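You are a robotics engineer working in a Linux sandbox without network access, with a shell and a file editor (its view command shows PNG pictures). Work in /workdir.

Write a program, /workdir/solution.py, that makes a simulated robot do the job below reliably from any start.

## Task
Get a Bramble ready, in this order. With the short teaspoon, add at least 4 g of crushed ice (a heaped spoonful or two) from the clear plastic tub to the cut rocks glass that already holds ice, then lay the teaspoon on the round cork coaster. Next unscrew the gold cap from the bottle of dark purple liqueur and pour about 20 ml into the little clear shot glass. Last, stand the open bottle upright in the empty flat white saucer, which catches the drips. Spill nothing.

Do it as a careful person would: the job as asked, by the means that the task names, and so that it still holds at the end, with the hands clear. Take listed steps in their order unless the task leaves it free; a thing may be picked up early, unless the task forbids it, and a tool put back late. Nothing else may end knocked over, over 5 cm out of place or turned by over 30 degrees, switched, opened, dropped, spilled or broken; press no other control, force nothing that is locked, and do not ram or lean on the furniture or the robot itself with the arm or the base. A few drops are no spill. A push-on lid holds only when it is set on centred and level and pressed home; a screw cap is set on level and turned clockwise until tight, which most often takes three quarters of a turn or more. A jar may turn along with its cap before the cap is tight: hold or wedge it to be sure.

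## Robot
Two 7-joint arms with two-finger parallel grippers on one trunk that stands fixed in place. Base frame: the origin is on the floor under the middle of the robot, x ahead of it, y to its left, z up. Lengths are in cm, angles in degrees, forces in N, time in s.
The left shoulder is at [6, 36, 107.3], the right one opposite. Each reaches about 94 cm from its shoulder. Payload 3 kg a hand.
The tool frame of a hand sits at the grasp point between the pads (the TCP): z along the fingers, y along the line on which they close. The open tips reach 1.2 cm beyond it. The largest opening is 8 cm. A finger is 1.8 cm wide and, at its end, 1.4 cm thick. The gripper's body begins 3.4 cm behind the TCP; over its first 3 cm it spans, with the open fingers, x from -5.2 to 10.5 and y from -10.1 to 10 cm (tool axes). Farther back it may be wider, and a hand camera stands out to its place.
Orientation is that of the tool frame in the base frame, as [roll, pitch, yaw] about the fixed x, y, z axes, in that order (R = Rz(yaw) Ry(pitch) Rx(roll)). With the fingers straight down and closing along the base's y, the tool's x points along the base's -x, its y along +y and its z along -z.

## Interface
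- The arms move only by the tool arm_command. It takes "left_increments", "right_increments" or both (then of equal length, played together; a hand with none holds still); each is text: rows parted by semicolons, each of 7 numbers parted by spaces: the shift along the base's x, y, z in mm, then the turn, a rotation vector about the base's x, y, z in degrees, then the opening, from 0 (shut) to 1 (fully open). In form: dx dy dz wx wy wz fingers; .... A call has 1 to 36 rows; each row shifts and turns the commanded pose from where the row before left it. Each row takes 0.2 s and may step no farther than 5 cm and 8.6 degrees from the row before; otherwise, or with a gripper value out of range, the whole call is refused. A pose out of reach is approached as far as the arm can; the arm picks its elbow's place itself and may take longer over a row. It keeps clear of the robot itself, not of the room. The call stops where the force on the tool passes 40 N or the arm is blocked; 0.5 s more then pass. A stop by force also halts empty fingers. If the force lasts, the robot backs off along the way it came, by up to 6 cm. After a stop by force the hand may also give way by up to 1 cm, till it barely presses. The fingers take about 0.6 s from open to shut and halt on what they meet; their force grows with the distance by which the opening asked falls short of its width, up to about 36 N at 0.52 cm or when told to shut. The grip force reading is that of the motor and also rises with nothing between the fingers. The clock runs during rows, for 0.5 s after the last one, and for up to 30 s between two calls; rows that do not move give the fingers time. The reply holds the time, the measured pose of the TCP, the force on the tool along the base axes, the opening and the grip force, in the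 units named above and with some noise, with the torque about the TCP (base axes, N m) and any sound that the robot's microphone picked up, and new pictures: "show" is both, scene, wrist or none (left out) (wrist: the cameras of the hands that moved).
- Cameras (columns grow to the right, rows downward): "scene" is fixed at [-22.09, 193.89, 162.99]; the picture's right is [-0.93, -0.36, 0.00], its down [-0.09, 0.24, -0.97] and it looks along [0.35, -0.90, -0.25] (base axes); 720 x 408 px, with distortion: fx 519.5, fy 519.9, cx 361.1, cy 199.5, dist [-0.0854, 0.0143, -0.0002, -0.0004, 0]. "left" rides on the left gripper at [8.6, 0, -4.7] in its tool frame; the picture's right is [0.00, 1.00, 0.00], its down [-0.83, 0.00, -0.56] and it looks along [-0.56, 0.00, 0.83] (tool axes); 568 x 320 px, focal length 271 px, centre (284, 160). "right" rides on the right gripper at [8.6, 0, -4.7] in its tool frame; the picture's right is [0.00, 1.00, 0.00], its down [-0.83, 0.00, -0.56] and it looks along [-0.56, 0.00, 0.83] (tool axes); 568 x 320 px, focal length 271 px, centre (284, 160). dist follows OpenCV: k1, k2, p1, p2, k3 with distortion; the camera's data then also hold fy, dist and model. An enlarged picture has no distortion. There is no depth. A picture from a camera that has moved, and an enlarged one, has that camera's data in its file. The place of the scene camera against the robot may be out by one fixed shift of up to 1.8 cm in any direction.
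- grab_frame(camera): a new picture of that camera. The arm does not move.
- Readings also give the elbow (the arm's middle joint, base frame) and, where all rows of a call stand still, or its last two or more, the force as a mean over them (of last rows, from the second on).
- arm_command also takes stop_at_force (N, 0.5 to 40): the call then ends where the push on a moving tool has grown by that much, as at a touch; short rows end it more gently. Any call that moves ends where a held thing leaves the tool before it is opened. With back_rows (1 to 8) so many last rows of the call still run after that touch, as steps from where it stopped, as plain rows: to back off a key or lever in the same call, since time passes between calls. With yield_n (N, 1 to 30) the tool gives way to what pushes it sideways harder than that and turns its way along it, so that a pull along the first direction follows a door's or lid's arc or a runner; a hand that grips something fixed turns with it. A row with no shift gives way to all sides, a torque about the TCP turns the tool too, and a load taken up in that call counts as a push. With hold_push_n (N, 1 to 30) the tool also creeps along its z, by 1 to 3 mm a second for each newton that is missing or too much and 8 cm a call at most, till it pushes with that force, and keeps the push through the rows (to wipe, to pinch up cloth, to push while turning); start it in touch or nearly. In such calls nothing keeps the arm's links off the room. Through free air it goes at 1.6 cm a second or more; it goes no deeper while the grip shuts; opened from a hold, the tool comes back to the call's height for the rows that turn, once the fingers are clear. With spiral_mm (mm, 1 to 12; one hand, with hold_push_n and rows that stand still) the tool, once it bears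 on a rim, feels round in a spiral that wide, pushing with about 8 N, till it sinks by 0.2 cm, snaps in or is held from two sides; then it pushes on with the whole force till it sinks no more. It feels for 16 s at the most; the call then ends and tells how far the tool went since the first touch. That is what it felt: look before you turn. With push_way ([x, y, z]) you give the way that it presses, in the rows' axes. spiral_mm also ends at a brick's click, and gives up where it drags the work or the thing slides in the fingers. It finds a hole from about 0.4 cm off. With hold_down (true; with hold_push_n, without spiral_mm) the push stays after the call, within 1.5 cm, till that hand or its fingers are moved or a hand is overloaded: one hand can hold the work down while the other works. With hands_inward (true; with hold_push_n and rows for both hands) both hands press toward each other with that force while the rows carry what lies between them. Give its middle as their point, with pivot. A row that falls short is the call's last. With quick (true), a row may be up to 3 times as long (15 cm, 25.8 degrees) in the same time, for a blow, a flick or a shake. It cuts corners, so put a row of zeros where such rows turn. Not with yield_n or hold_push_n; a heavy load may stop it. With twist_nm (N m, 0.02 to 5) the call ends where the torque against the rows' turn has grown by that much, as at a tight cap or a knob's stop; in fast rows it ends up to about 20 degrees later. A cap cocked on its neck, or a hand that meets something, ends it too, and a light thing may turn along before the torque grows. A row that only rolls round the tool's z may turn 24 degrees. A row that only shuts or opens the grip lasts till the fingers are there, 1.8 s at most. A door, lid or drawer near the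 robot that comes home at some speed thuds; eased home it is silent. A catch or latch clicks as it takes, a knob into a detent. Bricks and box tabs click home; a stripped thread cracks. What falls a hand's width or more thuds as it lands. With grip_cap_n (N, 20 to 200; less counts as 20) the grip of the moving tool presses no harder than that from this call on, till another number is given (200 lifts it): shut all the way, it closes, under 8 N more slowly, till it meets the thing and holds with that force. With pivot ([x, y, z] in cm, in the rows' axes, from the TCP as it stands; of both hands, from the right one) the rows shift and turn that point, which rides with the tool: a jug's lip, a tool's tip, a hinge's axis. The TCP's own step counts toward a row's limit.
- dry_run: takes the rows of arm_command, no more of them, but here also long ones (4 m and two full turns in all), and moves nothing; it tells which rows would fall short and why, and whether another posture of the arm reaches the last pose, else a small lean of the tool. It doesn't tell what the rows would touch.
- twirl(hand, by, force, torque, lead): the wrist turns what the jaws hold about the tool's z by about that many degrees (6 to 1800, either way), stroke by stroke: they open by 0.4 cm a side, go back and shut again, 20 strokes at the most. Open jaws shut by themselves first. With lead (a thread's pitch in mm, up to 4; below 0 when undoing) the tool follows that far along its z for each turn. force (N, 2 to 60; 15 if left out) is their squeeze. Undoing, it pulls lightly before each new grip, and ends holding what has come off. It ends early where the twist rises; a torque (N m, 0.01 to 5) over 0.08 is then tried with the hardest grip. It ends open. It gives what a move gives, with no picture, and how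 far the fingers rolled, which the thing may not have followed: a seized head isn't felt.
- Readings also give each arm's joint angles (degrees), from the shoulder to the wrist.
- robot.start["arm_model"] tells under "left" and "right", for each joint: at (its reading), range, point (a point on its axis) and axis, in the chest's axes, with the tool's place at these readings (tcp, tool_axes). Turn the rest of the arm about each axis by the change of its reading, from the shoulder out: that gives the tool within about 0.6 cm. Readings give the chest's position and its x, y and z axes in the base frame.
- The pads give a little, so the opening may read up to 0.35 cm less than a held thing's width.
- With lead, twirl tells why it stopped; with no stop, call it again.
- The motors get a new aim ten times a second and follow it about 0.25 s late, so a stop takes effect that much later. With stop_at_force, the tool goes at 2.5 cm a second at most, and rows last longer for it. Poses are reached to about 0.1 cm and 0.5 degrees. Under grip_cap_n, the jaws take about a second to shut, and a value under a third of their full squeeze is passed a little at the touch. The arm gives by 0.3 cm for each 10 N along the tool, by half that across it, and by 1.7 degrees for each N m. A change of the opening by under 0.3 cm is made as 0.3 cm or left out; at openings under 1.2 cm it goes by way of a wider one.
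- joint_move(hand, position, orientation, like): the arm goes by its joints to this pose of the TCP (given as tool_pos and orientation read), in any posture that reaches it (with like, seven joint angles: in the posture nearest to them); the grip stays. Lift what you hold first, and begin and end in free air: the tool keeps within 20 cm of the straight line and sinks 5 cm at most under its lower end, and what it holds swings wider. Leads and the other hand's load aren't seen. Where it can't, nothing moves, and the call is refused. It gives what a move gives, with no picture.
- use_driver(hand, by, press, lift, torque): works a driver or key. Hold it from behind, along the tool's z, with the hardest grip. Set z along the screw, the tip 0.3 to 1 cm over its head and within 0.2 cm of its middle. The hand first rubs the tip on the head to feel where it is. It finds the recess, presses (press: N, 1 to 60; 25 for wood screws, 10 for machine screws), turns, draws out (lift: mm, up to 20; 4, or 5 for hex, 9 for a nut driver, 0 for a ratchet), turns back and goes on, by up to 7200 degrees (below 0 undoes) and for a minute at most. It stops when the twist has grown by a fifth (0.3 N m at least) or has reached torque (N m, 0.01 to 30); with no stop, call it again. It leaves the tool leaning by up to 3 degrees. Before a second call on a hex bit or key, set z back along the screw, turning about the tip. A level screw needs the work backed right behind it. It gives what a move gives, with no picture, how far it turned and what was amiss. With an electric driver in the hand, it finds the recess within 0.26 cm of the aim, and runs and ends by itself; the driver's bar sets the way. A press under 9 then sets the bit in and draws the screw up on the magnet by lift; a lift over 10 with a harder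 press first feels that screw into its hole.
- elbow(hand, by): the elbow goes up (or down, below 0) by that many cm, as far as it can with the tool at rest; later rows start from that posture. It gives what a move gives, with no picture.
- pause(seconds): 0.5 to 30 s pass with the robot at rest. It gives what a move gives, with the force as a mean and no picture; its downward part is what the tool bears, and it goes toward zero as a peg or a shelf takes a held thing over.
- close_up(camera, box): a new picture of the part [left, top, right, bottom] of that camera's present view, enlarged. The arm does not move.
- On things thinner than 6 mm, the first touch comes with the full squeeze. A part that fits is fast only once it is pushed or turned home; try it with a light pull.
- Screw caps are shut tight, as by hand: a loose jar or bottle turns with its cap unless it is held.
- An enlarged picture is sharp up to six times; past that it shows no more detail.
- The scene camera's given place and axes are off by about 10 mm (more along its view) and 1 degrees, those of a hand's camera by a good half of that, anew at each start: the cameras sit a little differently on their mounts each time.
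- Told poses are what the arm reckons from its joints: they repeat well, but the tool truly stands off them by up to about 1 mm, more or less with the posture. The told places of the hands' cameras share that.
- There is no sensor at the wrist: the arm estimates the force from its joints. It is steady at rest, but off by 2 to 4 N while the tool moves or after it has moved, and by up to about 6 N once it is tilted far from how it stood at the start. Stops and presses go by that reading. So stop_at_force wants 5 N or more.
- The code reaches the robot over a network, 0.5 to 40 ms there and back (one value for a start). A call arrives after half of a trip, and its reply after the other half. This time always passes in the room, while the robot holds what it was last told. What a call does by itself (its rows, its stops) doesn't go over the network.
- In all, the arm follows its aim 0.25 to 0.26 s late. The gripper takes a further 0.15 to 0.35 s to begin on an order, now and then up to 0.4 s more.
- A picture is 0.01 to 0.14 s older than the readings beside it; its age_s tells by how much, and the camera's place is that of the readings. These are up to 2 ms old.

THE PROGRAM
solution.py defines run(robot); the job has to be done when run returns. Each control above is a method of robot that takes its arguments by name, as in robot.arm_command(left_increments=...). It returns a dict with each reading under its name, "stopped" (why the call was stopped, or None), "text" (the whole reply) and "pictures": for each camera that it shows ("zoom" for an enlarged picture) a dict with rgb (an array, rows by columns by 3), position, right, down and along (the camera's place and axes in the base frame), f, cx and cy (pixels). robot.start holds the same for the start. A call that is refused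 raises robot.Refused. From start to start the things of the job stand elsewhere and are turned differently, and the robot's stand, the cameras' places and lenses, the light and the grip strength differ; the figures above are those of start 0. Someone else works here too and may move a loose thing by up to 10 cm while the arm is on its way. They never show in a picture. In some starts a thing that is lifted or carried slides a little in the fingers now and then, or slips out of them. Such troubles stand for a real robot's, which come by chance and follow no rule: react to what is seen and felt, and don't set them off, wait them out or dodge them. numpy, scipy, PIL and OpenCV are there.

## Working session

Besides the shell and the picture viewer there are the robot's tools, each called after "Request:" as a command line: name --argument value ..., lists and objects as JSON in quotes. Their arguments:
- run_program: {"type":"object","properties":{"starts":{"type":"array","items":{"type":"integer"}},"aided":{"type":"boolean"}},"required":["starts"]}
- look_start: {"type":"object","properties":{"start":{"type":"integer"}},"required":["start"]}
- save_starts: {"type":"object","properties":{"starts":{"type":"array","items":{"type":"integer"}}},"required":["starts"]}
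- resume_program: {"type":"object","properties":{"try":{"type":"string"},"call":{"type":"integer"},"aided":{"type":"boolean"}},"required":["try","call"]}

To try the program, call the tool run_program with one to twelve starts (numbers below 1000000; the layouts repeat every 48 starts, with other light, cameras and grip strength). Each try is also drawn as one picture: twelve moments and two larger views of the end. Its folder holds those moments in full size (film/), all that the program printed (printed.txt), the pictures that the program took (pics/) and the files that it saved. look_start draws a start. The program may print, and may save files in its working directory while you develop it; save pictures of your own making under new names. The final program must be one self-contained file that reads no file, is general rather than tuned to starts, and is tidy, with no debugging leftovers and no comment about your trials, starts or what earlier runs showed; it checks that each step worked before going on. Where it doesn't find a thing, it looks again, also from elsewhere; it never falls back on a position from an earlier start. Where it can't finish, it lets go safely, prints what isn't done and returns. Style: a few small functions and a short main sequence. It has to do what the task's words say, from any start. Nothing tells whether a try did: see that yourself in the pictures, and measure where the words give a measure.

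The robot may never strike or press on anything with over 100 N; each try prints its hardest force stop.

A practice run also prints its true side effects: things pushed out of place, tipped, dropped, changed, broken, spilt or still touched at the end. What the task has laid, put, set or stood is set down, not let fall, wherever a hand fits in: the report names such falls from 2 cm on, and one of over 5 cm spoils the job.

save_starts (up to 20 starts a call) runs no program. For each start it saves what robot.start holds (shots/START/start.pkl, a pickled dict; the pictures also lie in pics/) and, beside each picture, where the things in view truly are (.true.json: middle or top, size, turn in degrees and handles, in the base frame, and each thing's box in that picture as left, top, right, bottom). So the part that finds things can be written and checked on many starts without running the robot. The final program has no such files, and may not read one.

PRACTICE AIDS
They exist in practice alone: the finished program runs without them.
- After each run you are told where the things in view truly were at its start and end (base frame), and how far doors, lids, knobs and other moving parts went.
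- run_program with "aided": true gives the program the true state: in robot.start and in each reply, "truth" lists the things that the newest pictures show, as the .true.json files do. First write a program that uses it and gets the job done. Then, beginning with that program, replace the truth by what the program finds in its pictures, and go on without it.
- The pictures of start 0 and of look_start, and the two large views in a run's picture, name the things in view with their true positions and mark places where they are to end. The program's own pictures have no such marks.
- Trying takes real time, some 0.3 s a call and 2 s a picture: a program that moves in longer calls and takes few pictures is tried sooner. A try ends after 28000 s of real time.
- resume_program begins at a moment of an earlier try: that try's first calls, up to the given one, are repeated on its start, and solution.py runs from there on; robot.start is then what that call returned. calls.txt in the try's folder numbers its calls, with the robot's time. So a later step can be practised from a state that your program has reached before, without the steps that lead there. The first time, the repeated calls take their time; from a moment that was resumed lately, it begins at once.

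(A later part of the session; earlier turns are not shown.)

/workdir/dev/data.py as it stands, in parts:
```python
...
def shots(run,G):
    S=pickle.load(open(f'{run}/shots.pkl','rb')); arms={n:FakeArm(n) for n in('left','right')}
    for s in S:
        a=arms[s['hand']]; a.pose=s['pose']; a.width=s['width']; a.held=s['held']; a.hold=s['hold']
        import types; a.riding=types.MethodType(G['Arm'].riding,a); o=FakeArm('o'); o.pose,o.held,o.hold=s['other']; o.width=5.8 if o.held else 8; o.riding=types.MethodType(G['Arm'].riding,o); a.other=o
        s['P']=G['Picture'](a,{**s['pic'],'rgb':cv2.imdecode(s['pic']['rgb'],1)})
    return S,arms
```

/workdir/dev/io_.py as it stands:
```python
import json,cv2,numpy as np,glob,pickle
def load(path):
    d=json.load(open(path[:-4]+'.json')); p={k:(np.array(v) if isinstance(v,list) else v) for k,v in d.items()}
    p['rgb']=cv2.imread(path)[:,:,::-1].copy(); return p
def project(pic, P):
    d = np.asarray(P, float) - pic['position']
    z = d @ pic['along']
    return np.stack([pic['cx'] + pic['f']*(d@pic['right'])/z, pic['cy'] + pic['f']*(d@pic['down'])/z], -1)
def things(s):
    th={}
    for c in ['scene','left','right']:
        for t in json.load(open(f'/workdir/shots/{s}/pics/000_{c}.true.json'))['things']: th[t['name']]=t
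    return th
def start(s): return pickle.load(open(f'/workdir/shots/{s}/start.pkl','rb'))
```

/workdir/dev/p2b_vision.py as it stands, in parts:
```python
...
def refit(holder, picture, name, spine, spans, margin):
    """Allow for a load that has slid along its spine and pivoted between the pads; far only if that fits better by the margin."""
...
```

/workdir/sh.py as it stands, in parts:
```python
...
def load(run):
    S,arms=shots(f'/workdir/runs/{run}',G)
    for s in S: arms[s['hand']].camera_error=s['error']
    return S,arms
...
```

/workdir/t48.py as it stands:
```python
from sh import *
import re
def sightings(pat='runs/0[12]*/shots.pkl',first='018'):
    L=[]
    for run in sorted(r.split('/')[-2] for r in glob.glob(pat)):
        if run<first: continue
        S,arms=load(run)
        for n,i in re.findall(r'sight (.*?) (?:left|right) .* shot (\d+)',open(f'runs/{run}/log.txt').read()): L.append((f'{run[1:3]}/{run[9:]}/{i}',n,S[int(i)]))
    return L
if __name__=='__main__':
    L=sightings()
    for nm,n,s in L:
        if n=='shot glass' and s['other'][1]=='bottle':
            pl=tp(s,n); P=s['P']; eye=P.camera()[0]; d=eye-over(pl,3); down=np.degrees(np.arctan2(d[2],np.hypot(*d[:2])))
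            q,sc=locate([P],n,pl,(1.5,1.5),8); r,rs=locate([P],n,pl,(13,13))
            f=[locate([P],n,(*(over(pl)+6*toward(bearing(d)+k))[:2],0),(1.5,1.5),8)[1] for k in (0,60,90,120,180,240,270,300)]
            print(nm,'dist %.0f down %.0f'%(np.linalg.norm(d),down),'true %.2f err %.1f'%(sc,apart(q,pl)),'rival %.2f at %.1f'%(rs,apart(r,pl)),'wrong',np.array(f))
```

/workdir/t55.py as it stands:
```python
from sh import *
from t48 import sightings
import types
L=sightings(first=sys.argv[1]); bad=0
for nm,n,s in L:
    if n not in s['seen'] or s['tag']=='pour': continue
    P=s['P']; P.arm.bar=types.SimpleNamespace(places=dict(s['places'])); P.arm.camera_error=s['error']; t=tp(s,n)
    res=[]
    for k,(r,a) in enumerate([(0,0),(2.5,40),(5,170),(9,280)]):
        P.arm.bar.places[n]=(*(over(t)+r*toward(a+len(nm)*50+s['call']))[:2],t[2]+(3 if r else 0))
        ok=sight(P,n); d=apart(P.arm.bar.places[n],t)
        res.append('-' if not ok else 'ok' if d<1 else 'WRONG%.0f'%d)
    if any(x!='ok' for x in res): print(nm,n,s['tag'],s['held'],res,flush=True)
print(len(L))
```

```bash
cd /workdir && sed -i 's/^L=sightings(first=sys.argv\[1\]); bad=0/L=sightings(first=sys.argv[1])[int(sys.argv[2])::2]/' t55.py && export OMP_NUM_THREADS=1 && time (python3 t55.py 023 0 > /tmp/s0.txt & python3 t55.py 023 1 > /tmp/s1.txt; wait); cat /tmp/s0.txt /tmp/s1.txt | grep -E "WRONG|\['-'|^[0-9]+$"; cat /tmp/s0.txt /tmp/s1.txt | wc -l
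```

```text
23/11/72 tub find None ['ok', 'ok', 'WRONG3', 'ok']
23/13/102 bottle find None ['ok', 'WRONG1', 'ok', 'WRONG1']
23/21/77 bottle find None ['WRONG1', 'WRONG1', 'WRONG1', 'ok']
23/26/8 teaspoon find None ['ok', 'ok', 'WRONG18', 'ok']
23/28/133 bottle find None ['WRONG1', 'WRONG1', 'WRONG1', 'WRONG1']
23/6/17 tub approach teaspoon ['ok', 'ok', 'WRONG3', 'ok']
119
23/10/34 bottle approach None ['ok', 'ok', 'WRONG1', 'ok']
23/10/384 bottle find None ['WRONG1', 'WRONG1', 'WRONG1', 'WRONG1']
23/11/17 tub approach teaspoon ['ok', 'ok', 'WRONG2', 'ok']
23/28/29 rocks glass approach teaspoon ['ok', 'ok', '-', 'WRONG11']
119
66
real	3m24.395s
user	6m22.779s
sys	0m1.858s
```

```bash
cd /workdir && cat > t69.py <<'E'
from sh import *
import types
R_=[]
for run in sorted(r.split('/')[-2] for r in glob.glob('runs/0*/shots.pkl')):
    if run<'019': continue
    S,_=load(run)
    for i,s in enumerate(S):
        if s['tag']!='check_spoon' or 'teaspoon' not in s['seen']: continue
        t=s['truth']['teaspoon']
        if t['tilt']>12: continue
        P=s['P']; P.arm.camera_error=s['error']; out=[]
        H=types.SimpleNamespace(pose=s['pose'],hold=s['hold'],held='teaspoon',note_load=lambda n,p,A:out.append((p,A)))
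        refit(H,P,'empty bowl',(1,0,.15),(2,16),.02)
        p,A=out[0] if out else (s['pose'][0]+s['pose'][1]@s['hold'][0],s['pose'][1]@s['hold'][1])
        e=A.T@(np.array(t['centre'])-p-A@[0,0,.7]); d=t['tilt']-np.degrees(np.arccos(min(1,A[2,2]))); R_.append((*e,d))
        if not out or np.abs(e).max()>.4 or abs(d)>4: print(run,i,bool(out),e,'%.0f'%d,t['tilt'])
print(len(R_),np.mean(R_,0),np.std(R_,0))
E
python3 t69.py; python3 dev/mock.py 3 12
```

```text
019_start5 26 True [-0.13  0.04 -0.14] 5 6
020_start12 46 False [-0.07  0.06 -0.01] 1 1
020_start12 58 True [ 0.15  0.09 -0.21] 4 9
020_start7 23 True [-0.05  0.05 -0.03] 6 7
020_start7 29 True [-0.06 -0.02 -0.13] 8 8
023_start11 22 True [ 0.03  0.03 -0.07] 6 8
023_start26 31 True [ 0.02  0.   -0.15] 6 6
023_start28 23 True [-0.16  0.03  0.04] 6 7
023_start4 28 True [ 0.02  0.02 -0.17] 4 6
63 [-0.06  0.03 -0.05  1.68] [0.08 0.05 0.06 2.  ]
3 ok 249 cpu 14 []
12 ok 255 cpu 15 []
```

```bash
cd /workdir && cat build_aided.sh build.sh && bash build_aided.sh && wc -l dev/p*.py solution.py && cat dev/p1_motion.py
```

```text
cat dev/p1_motion.py dev/p2_camera.py dev/p2b_vision.py dev/p2c_looks.py dev/p3_job.py dev/trace.py dev/spy.py > solution.py
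cat dev/p1_motion.py dev/p2_camera.py dev/p2b_vision.py dev/p2c_looks.py dev/p3_job.py > solution.py
   434 dev/p1_motion.py
    74 dev/p2_camera.py
   205 dev/p2b_vision.py
   141 dev/p2c_looks.py
   518 dev/p3_job.py
  1492 solution.py
  2864 total
"""Get a Bramble ready: spoon ice into the rocks glass, then pour a shot of liqueur.

Lengths are in cm and angles in degrees, in the base frame. A pose is (position, axes),
a path is a list of poses, and a thing's place on the counter is (x, y, yaw).
"""
from contextlib import suppress
from itertools import product

import cv2
import numpy as np
from scipy.optimize import least_squares
from scipy.spatial.distance import cdist
from scipy.spatial.transform import Rotation

COUNTER = 90.0
TRAVEL_HEIGHT = 33.0
LEAST_BEND = 20.0
UP = np.array([0.0, 0.0, 1.0])
RANDOM = np.random.default_rng(0)

# Half length, half width, corner radius and height of each thing.
SHAPES = {
    "tub": (8.9, 6.3, 2.3, 8.6),
    "rocks glass": (4.1, 4.1, 4.1, 9.6),
    "teaspoon": (7.0, 1.45, 1.45, 1.4),
    "coaster": (5.0, 5.0, 5.0, 0.6),
    "bottle": (3.0, 3.0, 3.0, 22.6),
    "shot glass": (2.5, 2.5, 2.5, 6.0),
    "saucer": (6.8, 6.8, 6.8, 1.8),
    "cap": (1.55, 1.55, 1.55, 2.0),
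}

# The hand camera's place and its right, down and along axes, in the tool frame.
CAMERA_PLACE = np.array([8.6, 0.0, -4.7])
CAMERA_AXES = np.array([[0.0, 1.0, 0.0], [-0.827, 0.0, -0.562], [-0.562, 0.0, 0.827]])

# Balls (x, y, z, radius) in the tool frame that cover the gripper's body, camera and wrist.
HAND_BALLS = np.array(
    [(x, y, -4.5, 1.0) for x in (-0.9, 0.9) for y in np.linspace(-9.2, 9.2, 9)]
    + [(0, y, -7.6, 3.2 - abs(y) / 12) for y in np.linspace(-7.8, 7.8, 7)]
    + [(-3.6, 0, -5.6, 2.0), (8.4, 0, -5.6, 2.1), (5, 0, -7.5, 1.2), (5, 5, -13, 2.8)]
    + [(0, 0, z, 5.2) for z in (-13, -17, -21, -25)])
NO_BALLS = np.zeros((0, 4))

# Balls that cover the forearm: the share of the way from wrist to elbow, the offset along the wrist's axis, the radius.
FOREARM = np.array([(0, -8, 5.5), (0.25, -7, 4.5), (0, 0, 6), (0.25, 0, 7), (0.5, 0, 7.5), (0.75, 0, 7), (1, 0, 7)])
BARE_ARM = len(FOREARM) + len(HAND_BALLS)

# Balls that cover what is carried, about the middle of its foot.
LOAD_BALLS = {
    "teaspoon": np.array([(5.6, 0, 1.2, 1.3), (3.7, 0, 1.2, 1.3)] + [(x, 0, 1.1 + x / 8, 0.5) for x in range(-7, 3)]),
    "bottle": np.array([(0, 0, z, 3.0) for z in (3, 5.5, 8, 10.5, 12.5)] + [(0, 0, z, 1.45) for z in (17, 19, 21)]
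                       + [(2.2 * np.cos(a), 2.2 * np.sin(a), 0.8, 0.9) for a in np.arange(8) * np.pi / 4]),
    "cap": np.array([(0, 0, 1.0, 1.6)]),
}

# Elbow-up postures from which the inverse kinematics sets out, one for each way of the wrist.
POSTURES = np.array([(0, 10, 0, 100, j5, 70, j7) for j5 in (-100, 0, 100) for j7 in (-150, -45, 60)], float)


class Setback(Exception):
    """A step did not go as it should."""


# ---------------------------------------------------------------- geometry

def spin(axis, angle):
    return Rotation.from_rotvec(np.multiply.outer(angle, np.asarray(axis, float)), degrees=True).as_matrix()


def toward(heading):
    return np.array([np.cos(np.radians(heading)), np.sin(np.radians(heading)), 0.0])


def bearing(vector):
    return np.degrees(np.arctan2(vector[1], vector[0]))


def swing(a, b):
    """The smaller angle between two headings."""
    return abs((a - b + 180) % 360 - 180)


def over(place, height=0.0):
    return np.array([place[0], place[1], COUNTER + height])


def apart(a, b):
    return np.hypot(a[0] - b[0], a[1] - b[1])


def raised(pose, by):
    return pose[0] + by * UP, pose[1]


def placed(balls, position, axes):
    """Balls given in a frame's own axes, for one or many poses of that frame."""
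    centres = position[..., None, :] + balls[:, :3] @ np.swapaxes(axes, -1, -2)
    return np.concatenate([centres, np.broadcast_to(balls[:, 3:], (*centres.shape[:-1], 1))], -1)


def tool_axes(heading, lean):
    """The camera's side faces the heading; the fingers swing that way from straight down by lean."""
    return spin(UP, heading) @ spin((0, 1, 0), -lean) @ np.diag([1.0, -1.0, -1.0])


def view_pose(point, distance, heading, down):
    """The camera looks along the heading and down at the point, which shows clear of the fingers."""
    axes = tool_axes(heading + 180, down - 63)
    sight = np.cos(np.radians(down)) * toward(heading) - np.sin(np.radians(down)) * UP
    return point - distance * sight - axes @ CAMERA_PLACE, axes


def gaps(balls, blocks):
    """The distance from each ball to the nearest block. The tub and the rocks glass count by their walls only."""
    least = np.full(balls.shape[:-1], 99.0)
    for name, (x, y, yaw), (length, width, corner, height) in blocks:
        local = np.abs((balls[..., :2] - (x, y)) @ spin(UP, yaw)[:2, :2]) - (length - corner, width - corner)
        side = np.linalg.norm(np.maximum(local, 0), axis=-1) + np.minimum(local.max(-1), 0) - corner
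        top = balls[..., 2] - COUNTER - height
        if name in ("tub", "rocks glass"):
            side = np.maximum(side, -side - 0.8 + 0.1 * np.minimum(top, 0))
        gap = np.hypot(np.maximum(side, 0), np.maximum(top, 0)) + np.minimum(np.maximum(side, top), 0)
        least = np.minimum(least, gap - balls[..., 3])
    return least


# ---------------------------------------------------------------- the arms

class Linkage:
    """Kinematics of one arm, for many postures at once."""

    def __init__(self, start, name):
        model, chest = start["arm_model"][name], np.array(start["chest axes"])
        self.zero = np.array(model["at"])
        self.low, self.high = np.array(model["range"]).T
        self.low[3] = LEAST_BEND
        self.points = np.array(model["point"]) @ chest + start["chest position"]
        self.axes = np.array(model["axis"]) @ chest
        self.tcp = np.array(model["tcp"]) @ chest + start["chest position"]
        self.tool = Rotation.from_matrix((np.array(model["tool_axes"]) @ chest).T).as_matrix()

    def forward(self, q):
        """The tool's position and axes, the joints' points, and the Jacobian (30 cm weigh as a radian)."""
        turn, shift, points, axes = np.tile(np.eye(3), (len(q), 1, 1)), np.zeros((len(q), 3)), [], []
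        for j in range(7):
            points.append(turn @ self.points[j] + shift)
            axes.append(turn @ self.axes[j])
            turn = turn @ spin(self.axes[j], q[:, j] - self.zero[j])
            shift = points[j] - turn @ self.points[j]
        tcp, points, axes = turn @ self.tcp + shift, np.stack(points, 1), np.stack(axes, 1)
        jacobian = np.concatenate([np.cross(axes, tcp[:, None] - points) / 30, axes], 2).transpose(0, 2, 1)
        return tcp, turn @ self.tool, points, jacobian

    def solve(self, q, position, axes, rounds, power):
        """The postures near q that reach the poses, and whether they do.

        The elbow gives way to keep the joints from their limits: only near them if the power is high.
        """
        for left in range(rounds, -1, -1):
            tcp, tool, _, jacobian = self.forward(q)
            twist = Rotation.from_matrix(axes @ tool.transpose(0, 2, 1)).as_rotvec()
            error = np.concatenate([(position - tcp) / 30, twist], 1)[..., None]
            if left == 0:
                return q, np.linalg.norm(error[..., 0], axis=1) < 0.01
            drift = -0.3 * (left > 2) * ((2 * q - self.low - self.high) / (self.high - self.low))[..., None] ** power
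            back = jacobian.transpose(0, 2, 1)
            step = (drift + back @ np.linalg.solve(jacobian @ back + 0.002 * np.eye(6), error - jacobian @ drift))[..., 0]
            step /= np.maximum(1, np.abs(step).max(1, keepdims=True) / 0.4)
            q = np.clip(q + np.degrees(step), self.low, self.high)


class Arm:
    """One arm with its gripper and camera."""

    def __init__(self, bar, name):
        self.bar, self.name = bar, name
        self.linkage = Linkage(bar.robot.start, name)
        self.shoulder = self.linkage.points[0]
        self.opening = 1.0
        self.held, self.hold = None, None
        self.camera_error = np.zeros(6)

    def read(self, what):
        return np.array(self.bar.reading[f"{self.name}_{what}"], float)

    @property
    def other(self):
        return next(arm for arm in self.bar.arms if arm is not self)

    @property
    def pose(self):
        return self.read("tool_pos"), Rotation.from_euler("xyz", self.read("orientation"), degrees=True).as_matrix()

    @property
    def load_pose(self):
        position, axes = self.pose
        return position + axes @ self.hold[0], axes @ self.hold[1]

    @property
    def load_place(self):
        position, axes = self.load_pose
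        return position[0], position[1], bearing(axes[:, 0])

    @property
    def lost_load(self):
        return self.held is not None and self.read("width") < 0.07

    def check_grip(self):
        if self.lost_load:
            raise Setback(f"the {self.held} has slipped out")

    def forget_load(self):
        """Record that the load has left the hand, and is on the counter below it."""
        self.bar.places[self.held], self.held = self.load_place, None

    def note_load(self, name, position, axes):
        """Record that the hand holds this thing, which has this pose now."""
        tcp, tool = self.pose
        self.held, self.hold = name, (tool.T @ (position - tcp), tool.T @ axes)
        self.bar.places.pop(name, None)

    def carrying(self, position, axes, point=(0, 0, 0)):
        """The tool's pose that gives the load these axes and brings a point of it to the position."""
        tool = axes @ self.hold[1].T
        return position - axes @ point - tool @ self.hold[0], tool

    def aloft(self, pose):
        """A pose at travelling height over this one, drawn in if it is far from the shoulder."""
        position, axes = pose
        wrist = position - 20 * axes[:, 2]
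        inward = max(0.0, apart(wrist, self.shoulder) - 64) * toward(bearing(self.shoulder - wrist))
        return over(position + inward, max(TRAVEL_HEIGHT, position[2] - COUNTER)), axes

    def riding(self):
        """Balls in the tool frame that cover the hand, the fingers and the load, in that order."""
        half = self.read("width") / 2
        fingers = [(0, side * (half + r - 0.3), z, r) for side in (-1, 1) for z, r in ((0.2, 1.0), (-2.0, 1.4))]
        return np.concatenate([HAND_BALLS, fingers, placed(LOAD_BALLS[self.held], *self.hold) if self.held else NO_BALLS])

    def balls(self, q=None):
        """Balls that cover the forearm and all that rides on it, in these postures or the present one."""
        tcp, tool, points, jacobian = self.linkage.forward(self.read("joint angles")[None] if q is None else q)
        wrist, elbow = points[:, 5], points[:, 3]
        centres = wrist[:, None] + FOREARM[:, :2] @ np.stack([elbow - wrist, jacobian[:, 3:, 5]], 1)
        forearm = np.dstack([centres, np.broadcast_to(FOREARM[:, 2], centres.shape[:2])])
        return np.concatenate([forearm, placed(self.riding(), tcp, tool)], 1)

    def strain(self, q, blocks, others):
        """How near postures come to a collision, a joint's limit or a singularity; inf if too near."""
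        balls = self.balls(q)
        body = balls[:, :BARE_ARM]
        room = np.minimum(gaps(balls, blocks).min(1), (body[..., 2] - body[..., 3]).min(1) - COUNTER)
        elbowroom = (cdist(balls[..., :3].reshape(-1, 3), others[:, :3]) - others[:, 3]).min(1).reshape(len(q), -1)
        play = np.minimum(q - self.linkage.low, self.linkage.high - q).min(1)
        jacobian = self.linkage.forward(q)[3]
        agility = np.sqrt(np.abs(np.linalg.eigvalsh(jacobian @ jacobian.transpose(0, 2, 1))[:, 0]))
        ease = np.stack([room / 2.5, (elbowroom - balls[..., 3]).min(1) / 8, play / 30, agility / 0.3])
        return np.where(ease.min(0) > 0.12, (np.log(np.clip(ease, 0.1, 1)) ** 2).sum(0) + (q[:, 2] / 80) ** 4, np.inf)

    def least_strain(self, poses):
        """The strain of the easiest posture for each of the poses."""
        positions, axes = (np.repeat([pose[part] for pose in poses], len(POSTURES), axis=0) for part in (0, 1))
        q, reached = self.linkage.solve(np.tile(POSTURES, (len(poses), 1)), positions, axes, 22, power=3)
        return np.where(reached, self.strain(q, self.bar.blocks(), self.other.balls()[0]), np.inf).reshape(len(poses), -1).min(1)

    def rehearse(self, positions, axes, cost, jump, blocks, others):
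        """Follow paths in thought: the cheapest one's index and its postures, or None if all fail."""
        here = self.read("joint angles")
        seeds = np.vstack([here, POSTURES]) if jump else here[None]
        index, q = np.repeat(np.arange(len(cost)), len(seeds)), np.tile(seeds, (len(cost), 1))
        cost = cost[index]
        if jump:
            q, reached = self.linkage.solve(q, positions[index, 0], axes[index, 0], 22, power=3)
            cost = cost + np.where(reached, np.abs(q - here).sum(1) / 1500 + (q[:, 2] / 150) ** 2, np.inf)
            for share in np.linspace(1, 0.125, 8):
                cost = cost + (0.5 if share == 1 else 0.05) * self.strain(here + share * (q - here), blocks, others)
        trail = q[:, None]
        for k in range(1, positions.shape[1]):
            shift = positions[:, k] - positions[:, k - 1]
            twist = Rotation.from_matrix(axes[:, k] @ axes[:, k - 1].transpose(0, 2, 1)).as_rotvec()
            steps = int(max(np.linalg.norm(shift, axis=1).max() / 4, np.linalg.norm(twist, axis=1).max() / 0.3)) + 1
            for share in np.arange(1, steps + 1) / steps:
                clear = np.isfinite(cost)
                index, q, cost, trail = index[clear], q[clear], cost[clear], trail[clear]
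                if not len(q):
                    return None
                turned = Rotation.from_rotvec(share * twist[index]).as_matrix() @ axes[index, k - 1]
                q, reached = self.linkage.solve(q, positions[index, k - 1] + share * shift[index], turned, 5, power=7)
                cost = cost + np.where(reached, self.strain(q, blocks, others), np.inf) * 2 / steps / positions.shape[1]
            trail = np.concatenate([trail, q[:, None]], 1)
        best = np.argmin(cost)
        return (index[best], trail[best]) if np.isfinite(cost[best]) else None

    def plan(self, paths, dislike=0.0, skip=(), jump=True, others=None):
        """Choose an easy, clear path of little dislike: its index and the postures along it, or None.

        With jump the arm goes by its joints to a pose above the path, else in a straight line.
        """
        if not paths:
            return None
        blocks, others = self.bar.blocks(skip), self.other.balls()[0] if others is None else others
        paths = [[self.aloft(path[0]) if jump else self.pose] + path for path in paths]
        positions, axes = (np.array([[pose[part] for pose in path] for path in paths]) for part in (0, 1))
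        room = gaps(placed(self.riding(), positions[:, 1:], axes[:, 1:]), blocks).min((1, 2))
        dislike = np.where(room > 0.3, dislike + np.maximum(0, 1 - room / 2.5) ** 2, np.inf) + self.bar.variety * RANDOM.random(len(room))
        order, batch = np.argsort(dislike)[:np.isfinite(dislike).sum()], 50 if jump else 400
        for first in range(0, len(order), batch):
            some = order[first:first + batch]
            found = self.rehearse(positions[some], axes[some], dislike[some], jump, blocks, others)
            if found:
                return some[found[0]], found[1]
        return None

    def act(self, control, **arguments):
        """Use one of the robot's controls; returns why it stopped early, if it did."""
        self.bar.reading = getattr(self.bar.robot, control)(**arguments)
        return self.bar.reading["stopped"]

    def increments(self, rows):
        text = "; ".join(" ".join(f"{value:.3f}" for value in (*row, self.opening)) for row in rows)
        return {f"{self.name}_increments": text}

    def legs(self, path, start=None):
        """The shift (mm) and turn that lead to each pose of the path in turn, from the start or the present pose."""
        return [np.r_[10 * (to[0] - at[0]), Rotation.from_matrix(to[1] @ at[1].T).as_rotvec(degrees=True)]
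                for at, to in zip([start or self.pose] + path, path)]

    def can_follow(self, path):
        count = 36 // len(path)
        reply = self.bar.robot.dry_run(**self.increments(np.repeat(self.legs(path), count, axis=0) / count))
        return "row " not in str(reply.get(f"{self.name} hand would fall short"))

    def play(self, rows, **stops):
        for first in range(0, len(rows), 36):
            if self.act("arm_command", **self.increments(rows[first:first + 36]), **stops):
                return self.bar.reading["stopped"]
        return None

    def follow(self, path, pace=4.0, **stops):
        """Go through the poses in straight lines, by pace cm a row at the most."""
        rows, (position, axes) = [], path[-1]
        for leg in self.legs(path):
            count = int(max(np.linalg.norm(leg[:3]) / 10 / pace, np.linalg.norm(leg[3:]) / min(8, 2 + 2 * pace))) + 1
            rows += [leg / count] * count
        stopped = self.play(rows, **stops)
        if stopped or np.linalg.norm(self.pose[0] - position) > 0.8 or np.trace(axes @ self.pose[1].T) < 2.997:
            raise Setback(f"the {self.name} arm did not get there: {stopped or 'it fell short'}")

    def grip(self, opening):
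        self.opening = opening
        self.play([np.zeros(6)])

    def rise(self):
        if self.pose[0][2] < COUNTER + TRAVEL_HEIGHT - 3:
            paths = [[raised(self.pose, lift), self.aloft(self.pose)] for lift in (12, 6, 1)]
            plan = next(self.straight_way(paths), None)
            self.follow(paths[plan[0]] if plan else next(filter(self.can_follow, paths), paths[-1]))

    def reach(self, paths, dislike=0.0, skip=(), others=None):
        """Swing over to the first pose of the easiest clear path, and return that path's index."""
        self.rise()
        dislike = np.zeros(len(paths)) + dislike
        while plan := self.plan(paths, dislike, skip, True, others):
            index, trail = plan
            position, axes = self.aloft(paths[index][0])
            with suppress(self.bar.robot.Refused):
                self.act("joint_move", hand=self.name, position=position.tolist(), like=trail[0].tolist(),
                         orientation=Rotation.from_matrix(axes).as_euler("xyz", degrees=True).tolist())
                if self.can_follow(paths[index]):
                    self.follow(paths[index][:1])
                    return index
            dislike[index] = np.inf
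        raise Setback(f"the {self.name} arm has no clear way")

    def straight_way(self, paths, dislike=0.0, skip=()):
        """The clear paths that the arm can follow from where it is, as plans, the easiest first."""
        dislike = np.zeros(len(paths)) + dislike
        while plan := self.plan(paths, dislike, skip, jump=False):
            if self.can_follow(paths[plan[0]]):
                yield plan
            dislike[plan[0]] = np.inf

    def glide(self, paths, dislike=0.0, skip=(), pace=1.7):
        """Carry a load gently through the first two poses of the easiest clear path; return its index."""
        for index, _ in self.straight_way(paths, dislike, skip):
            self.follow(paths[index][:2], pace)
            return index
        raise Setback(f"the {self.name} arm has no clear way")

    def park(self):
        """Wait high up on the arm's own side."""
        side = np.sign(self.shoulder[1])
        headings = side * np.array([35, 55, 15])
        self.reach([[(over(self.shoulder + 42 * toward(h), 42), tool_axes(h + 180, 0))] for h in headings], [0, 0.3, 0.6])


class Bar:
    """The robot, and what it knows of the counter."""

    def __init__(self, robot):
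        self.robot, self.reading = robot, robot.start
        self.arms = [Arm(self, "left"), Arm(self, "right")]
        self.places, self.variety = {}, 0.0
        self.edge, self.clutter = None, []
        self.ice_sites, self.spoonfuls, self.depth_poured = [], 0.0, 0.0

    def blocks(self, skip=()):
        return self.clutter + [(name, place, SHAPES[name]) for name, place in self.places.items() if name not in skip]

    def arm_for(self, name, point):
        """The arm that holds the thing, else the one nearer to the point."""
        return min(self.arms, key=lambda arm: (arm.held != name, apart(arm.shoulder, point)))

    def spot(self, along, depth):
        """The point so far to the right along the counter's front edge, and so far in from it."""
        return over(self.edge) + along * toward(self.edge[2] - 90) + depth * toward(self.edge[2])

    def along_and_depth(self, point):
        return [(over(point) - over(self.edge)) @ toward(self.edge[2] + turn) for turn in (-90, 0)]

    def fence(self, left, right):
        """Keep out of the bar tools at the back of the counter and whatever stands beyond these ends."""
        walls = [(0, 31 + 200, 1.0), (0, 34 + 200, 10.0), (0, 37 + 200, 19.0), (0, 52 + 200, 60.0),
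                 (left - 200, 200, 7.0), (right + 200, 200, 2.5), (right + 203, 200, 7.0), (right + 200, 22 + 200, 16.0)]
        self.clutter = [("clutter", (*self.spot(along, depth)[:2], self.edge[2]), (200, 200, 0, height))
                        for along, depth, height in walls]

    def free_spots(self, near, radius, margin):
        """Points on the open counter near a point, with this much room all round."""
        along, _ = self.along_and_depth(near)
        spots = np.array([self.spot(along + a, d) for a, d in product(np.arange(-radius, radius, 3), np.arange(margin + 1, 30, 3))])
        room = gaps(np.column_stack([spots, np.zeros(len(spots))]), [(n.upper(), p, s) for n, p, s in self.blocks()])
        return list(spots[room > margin])
```

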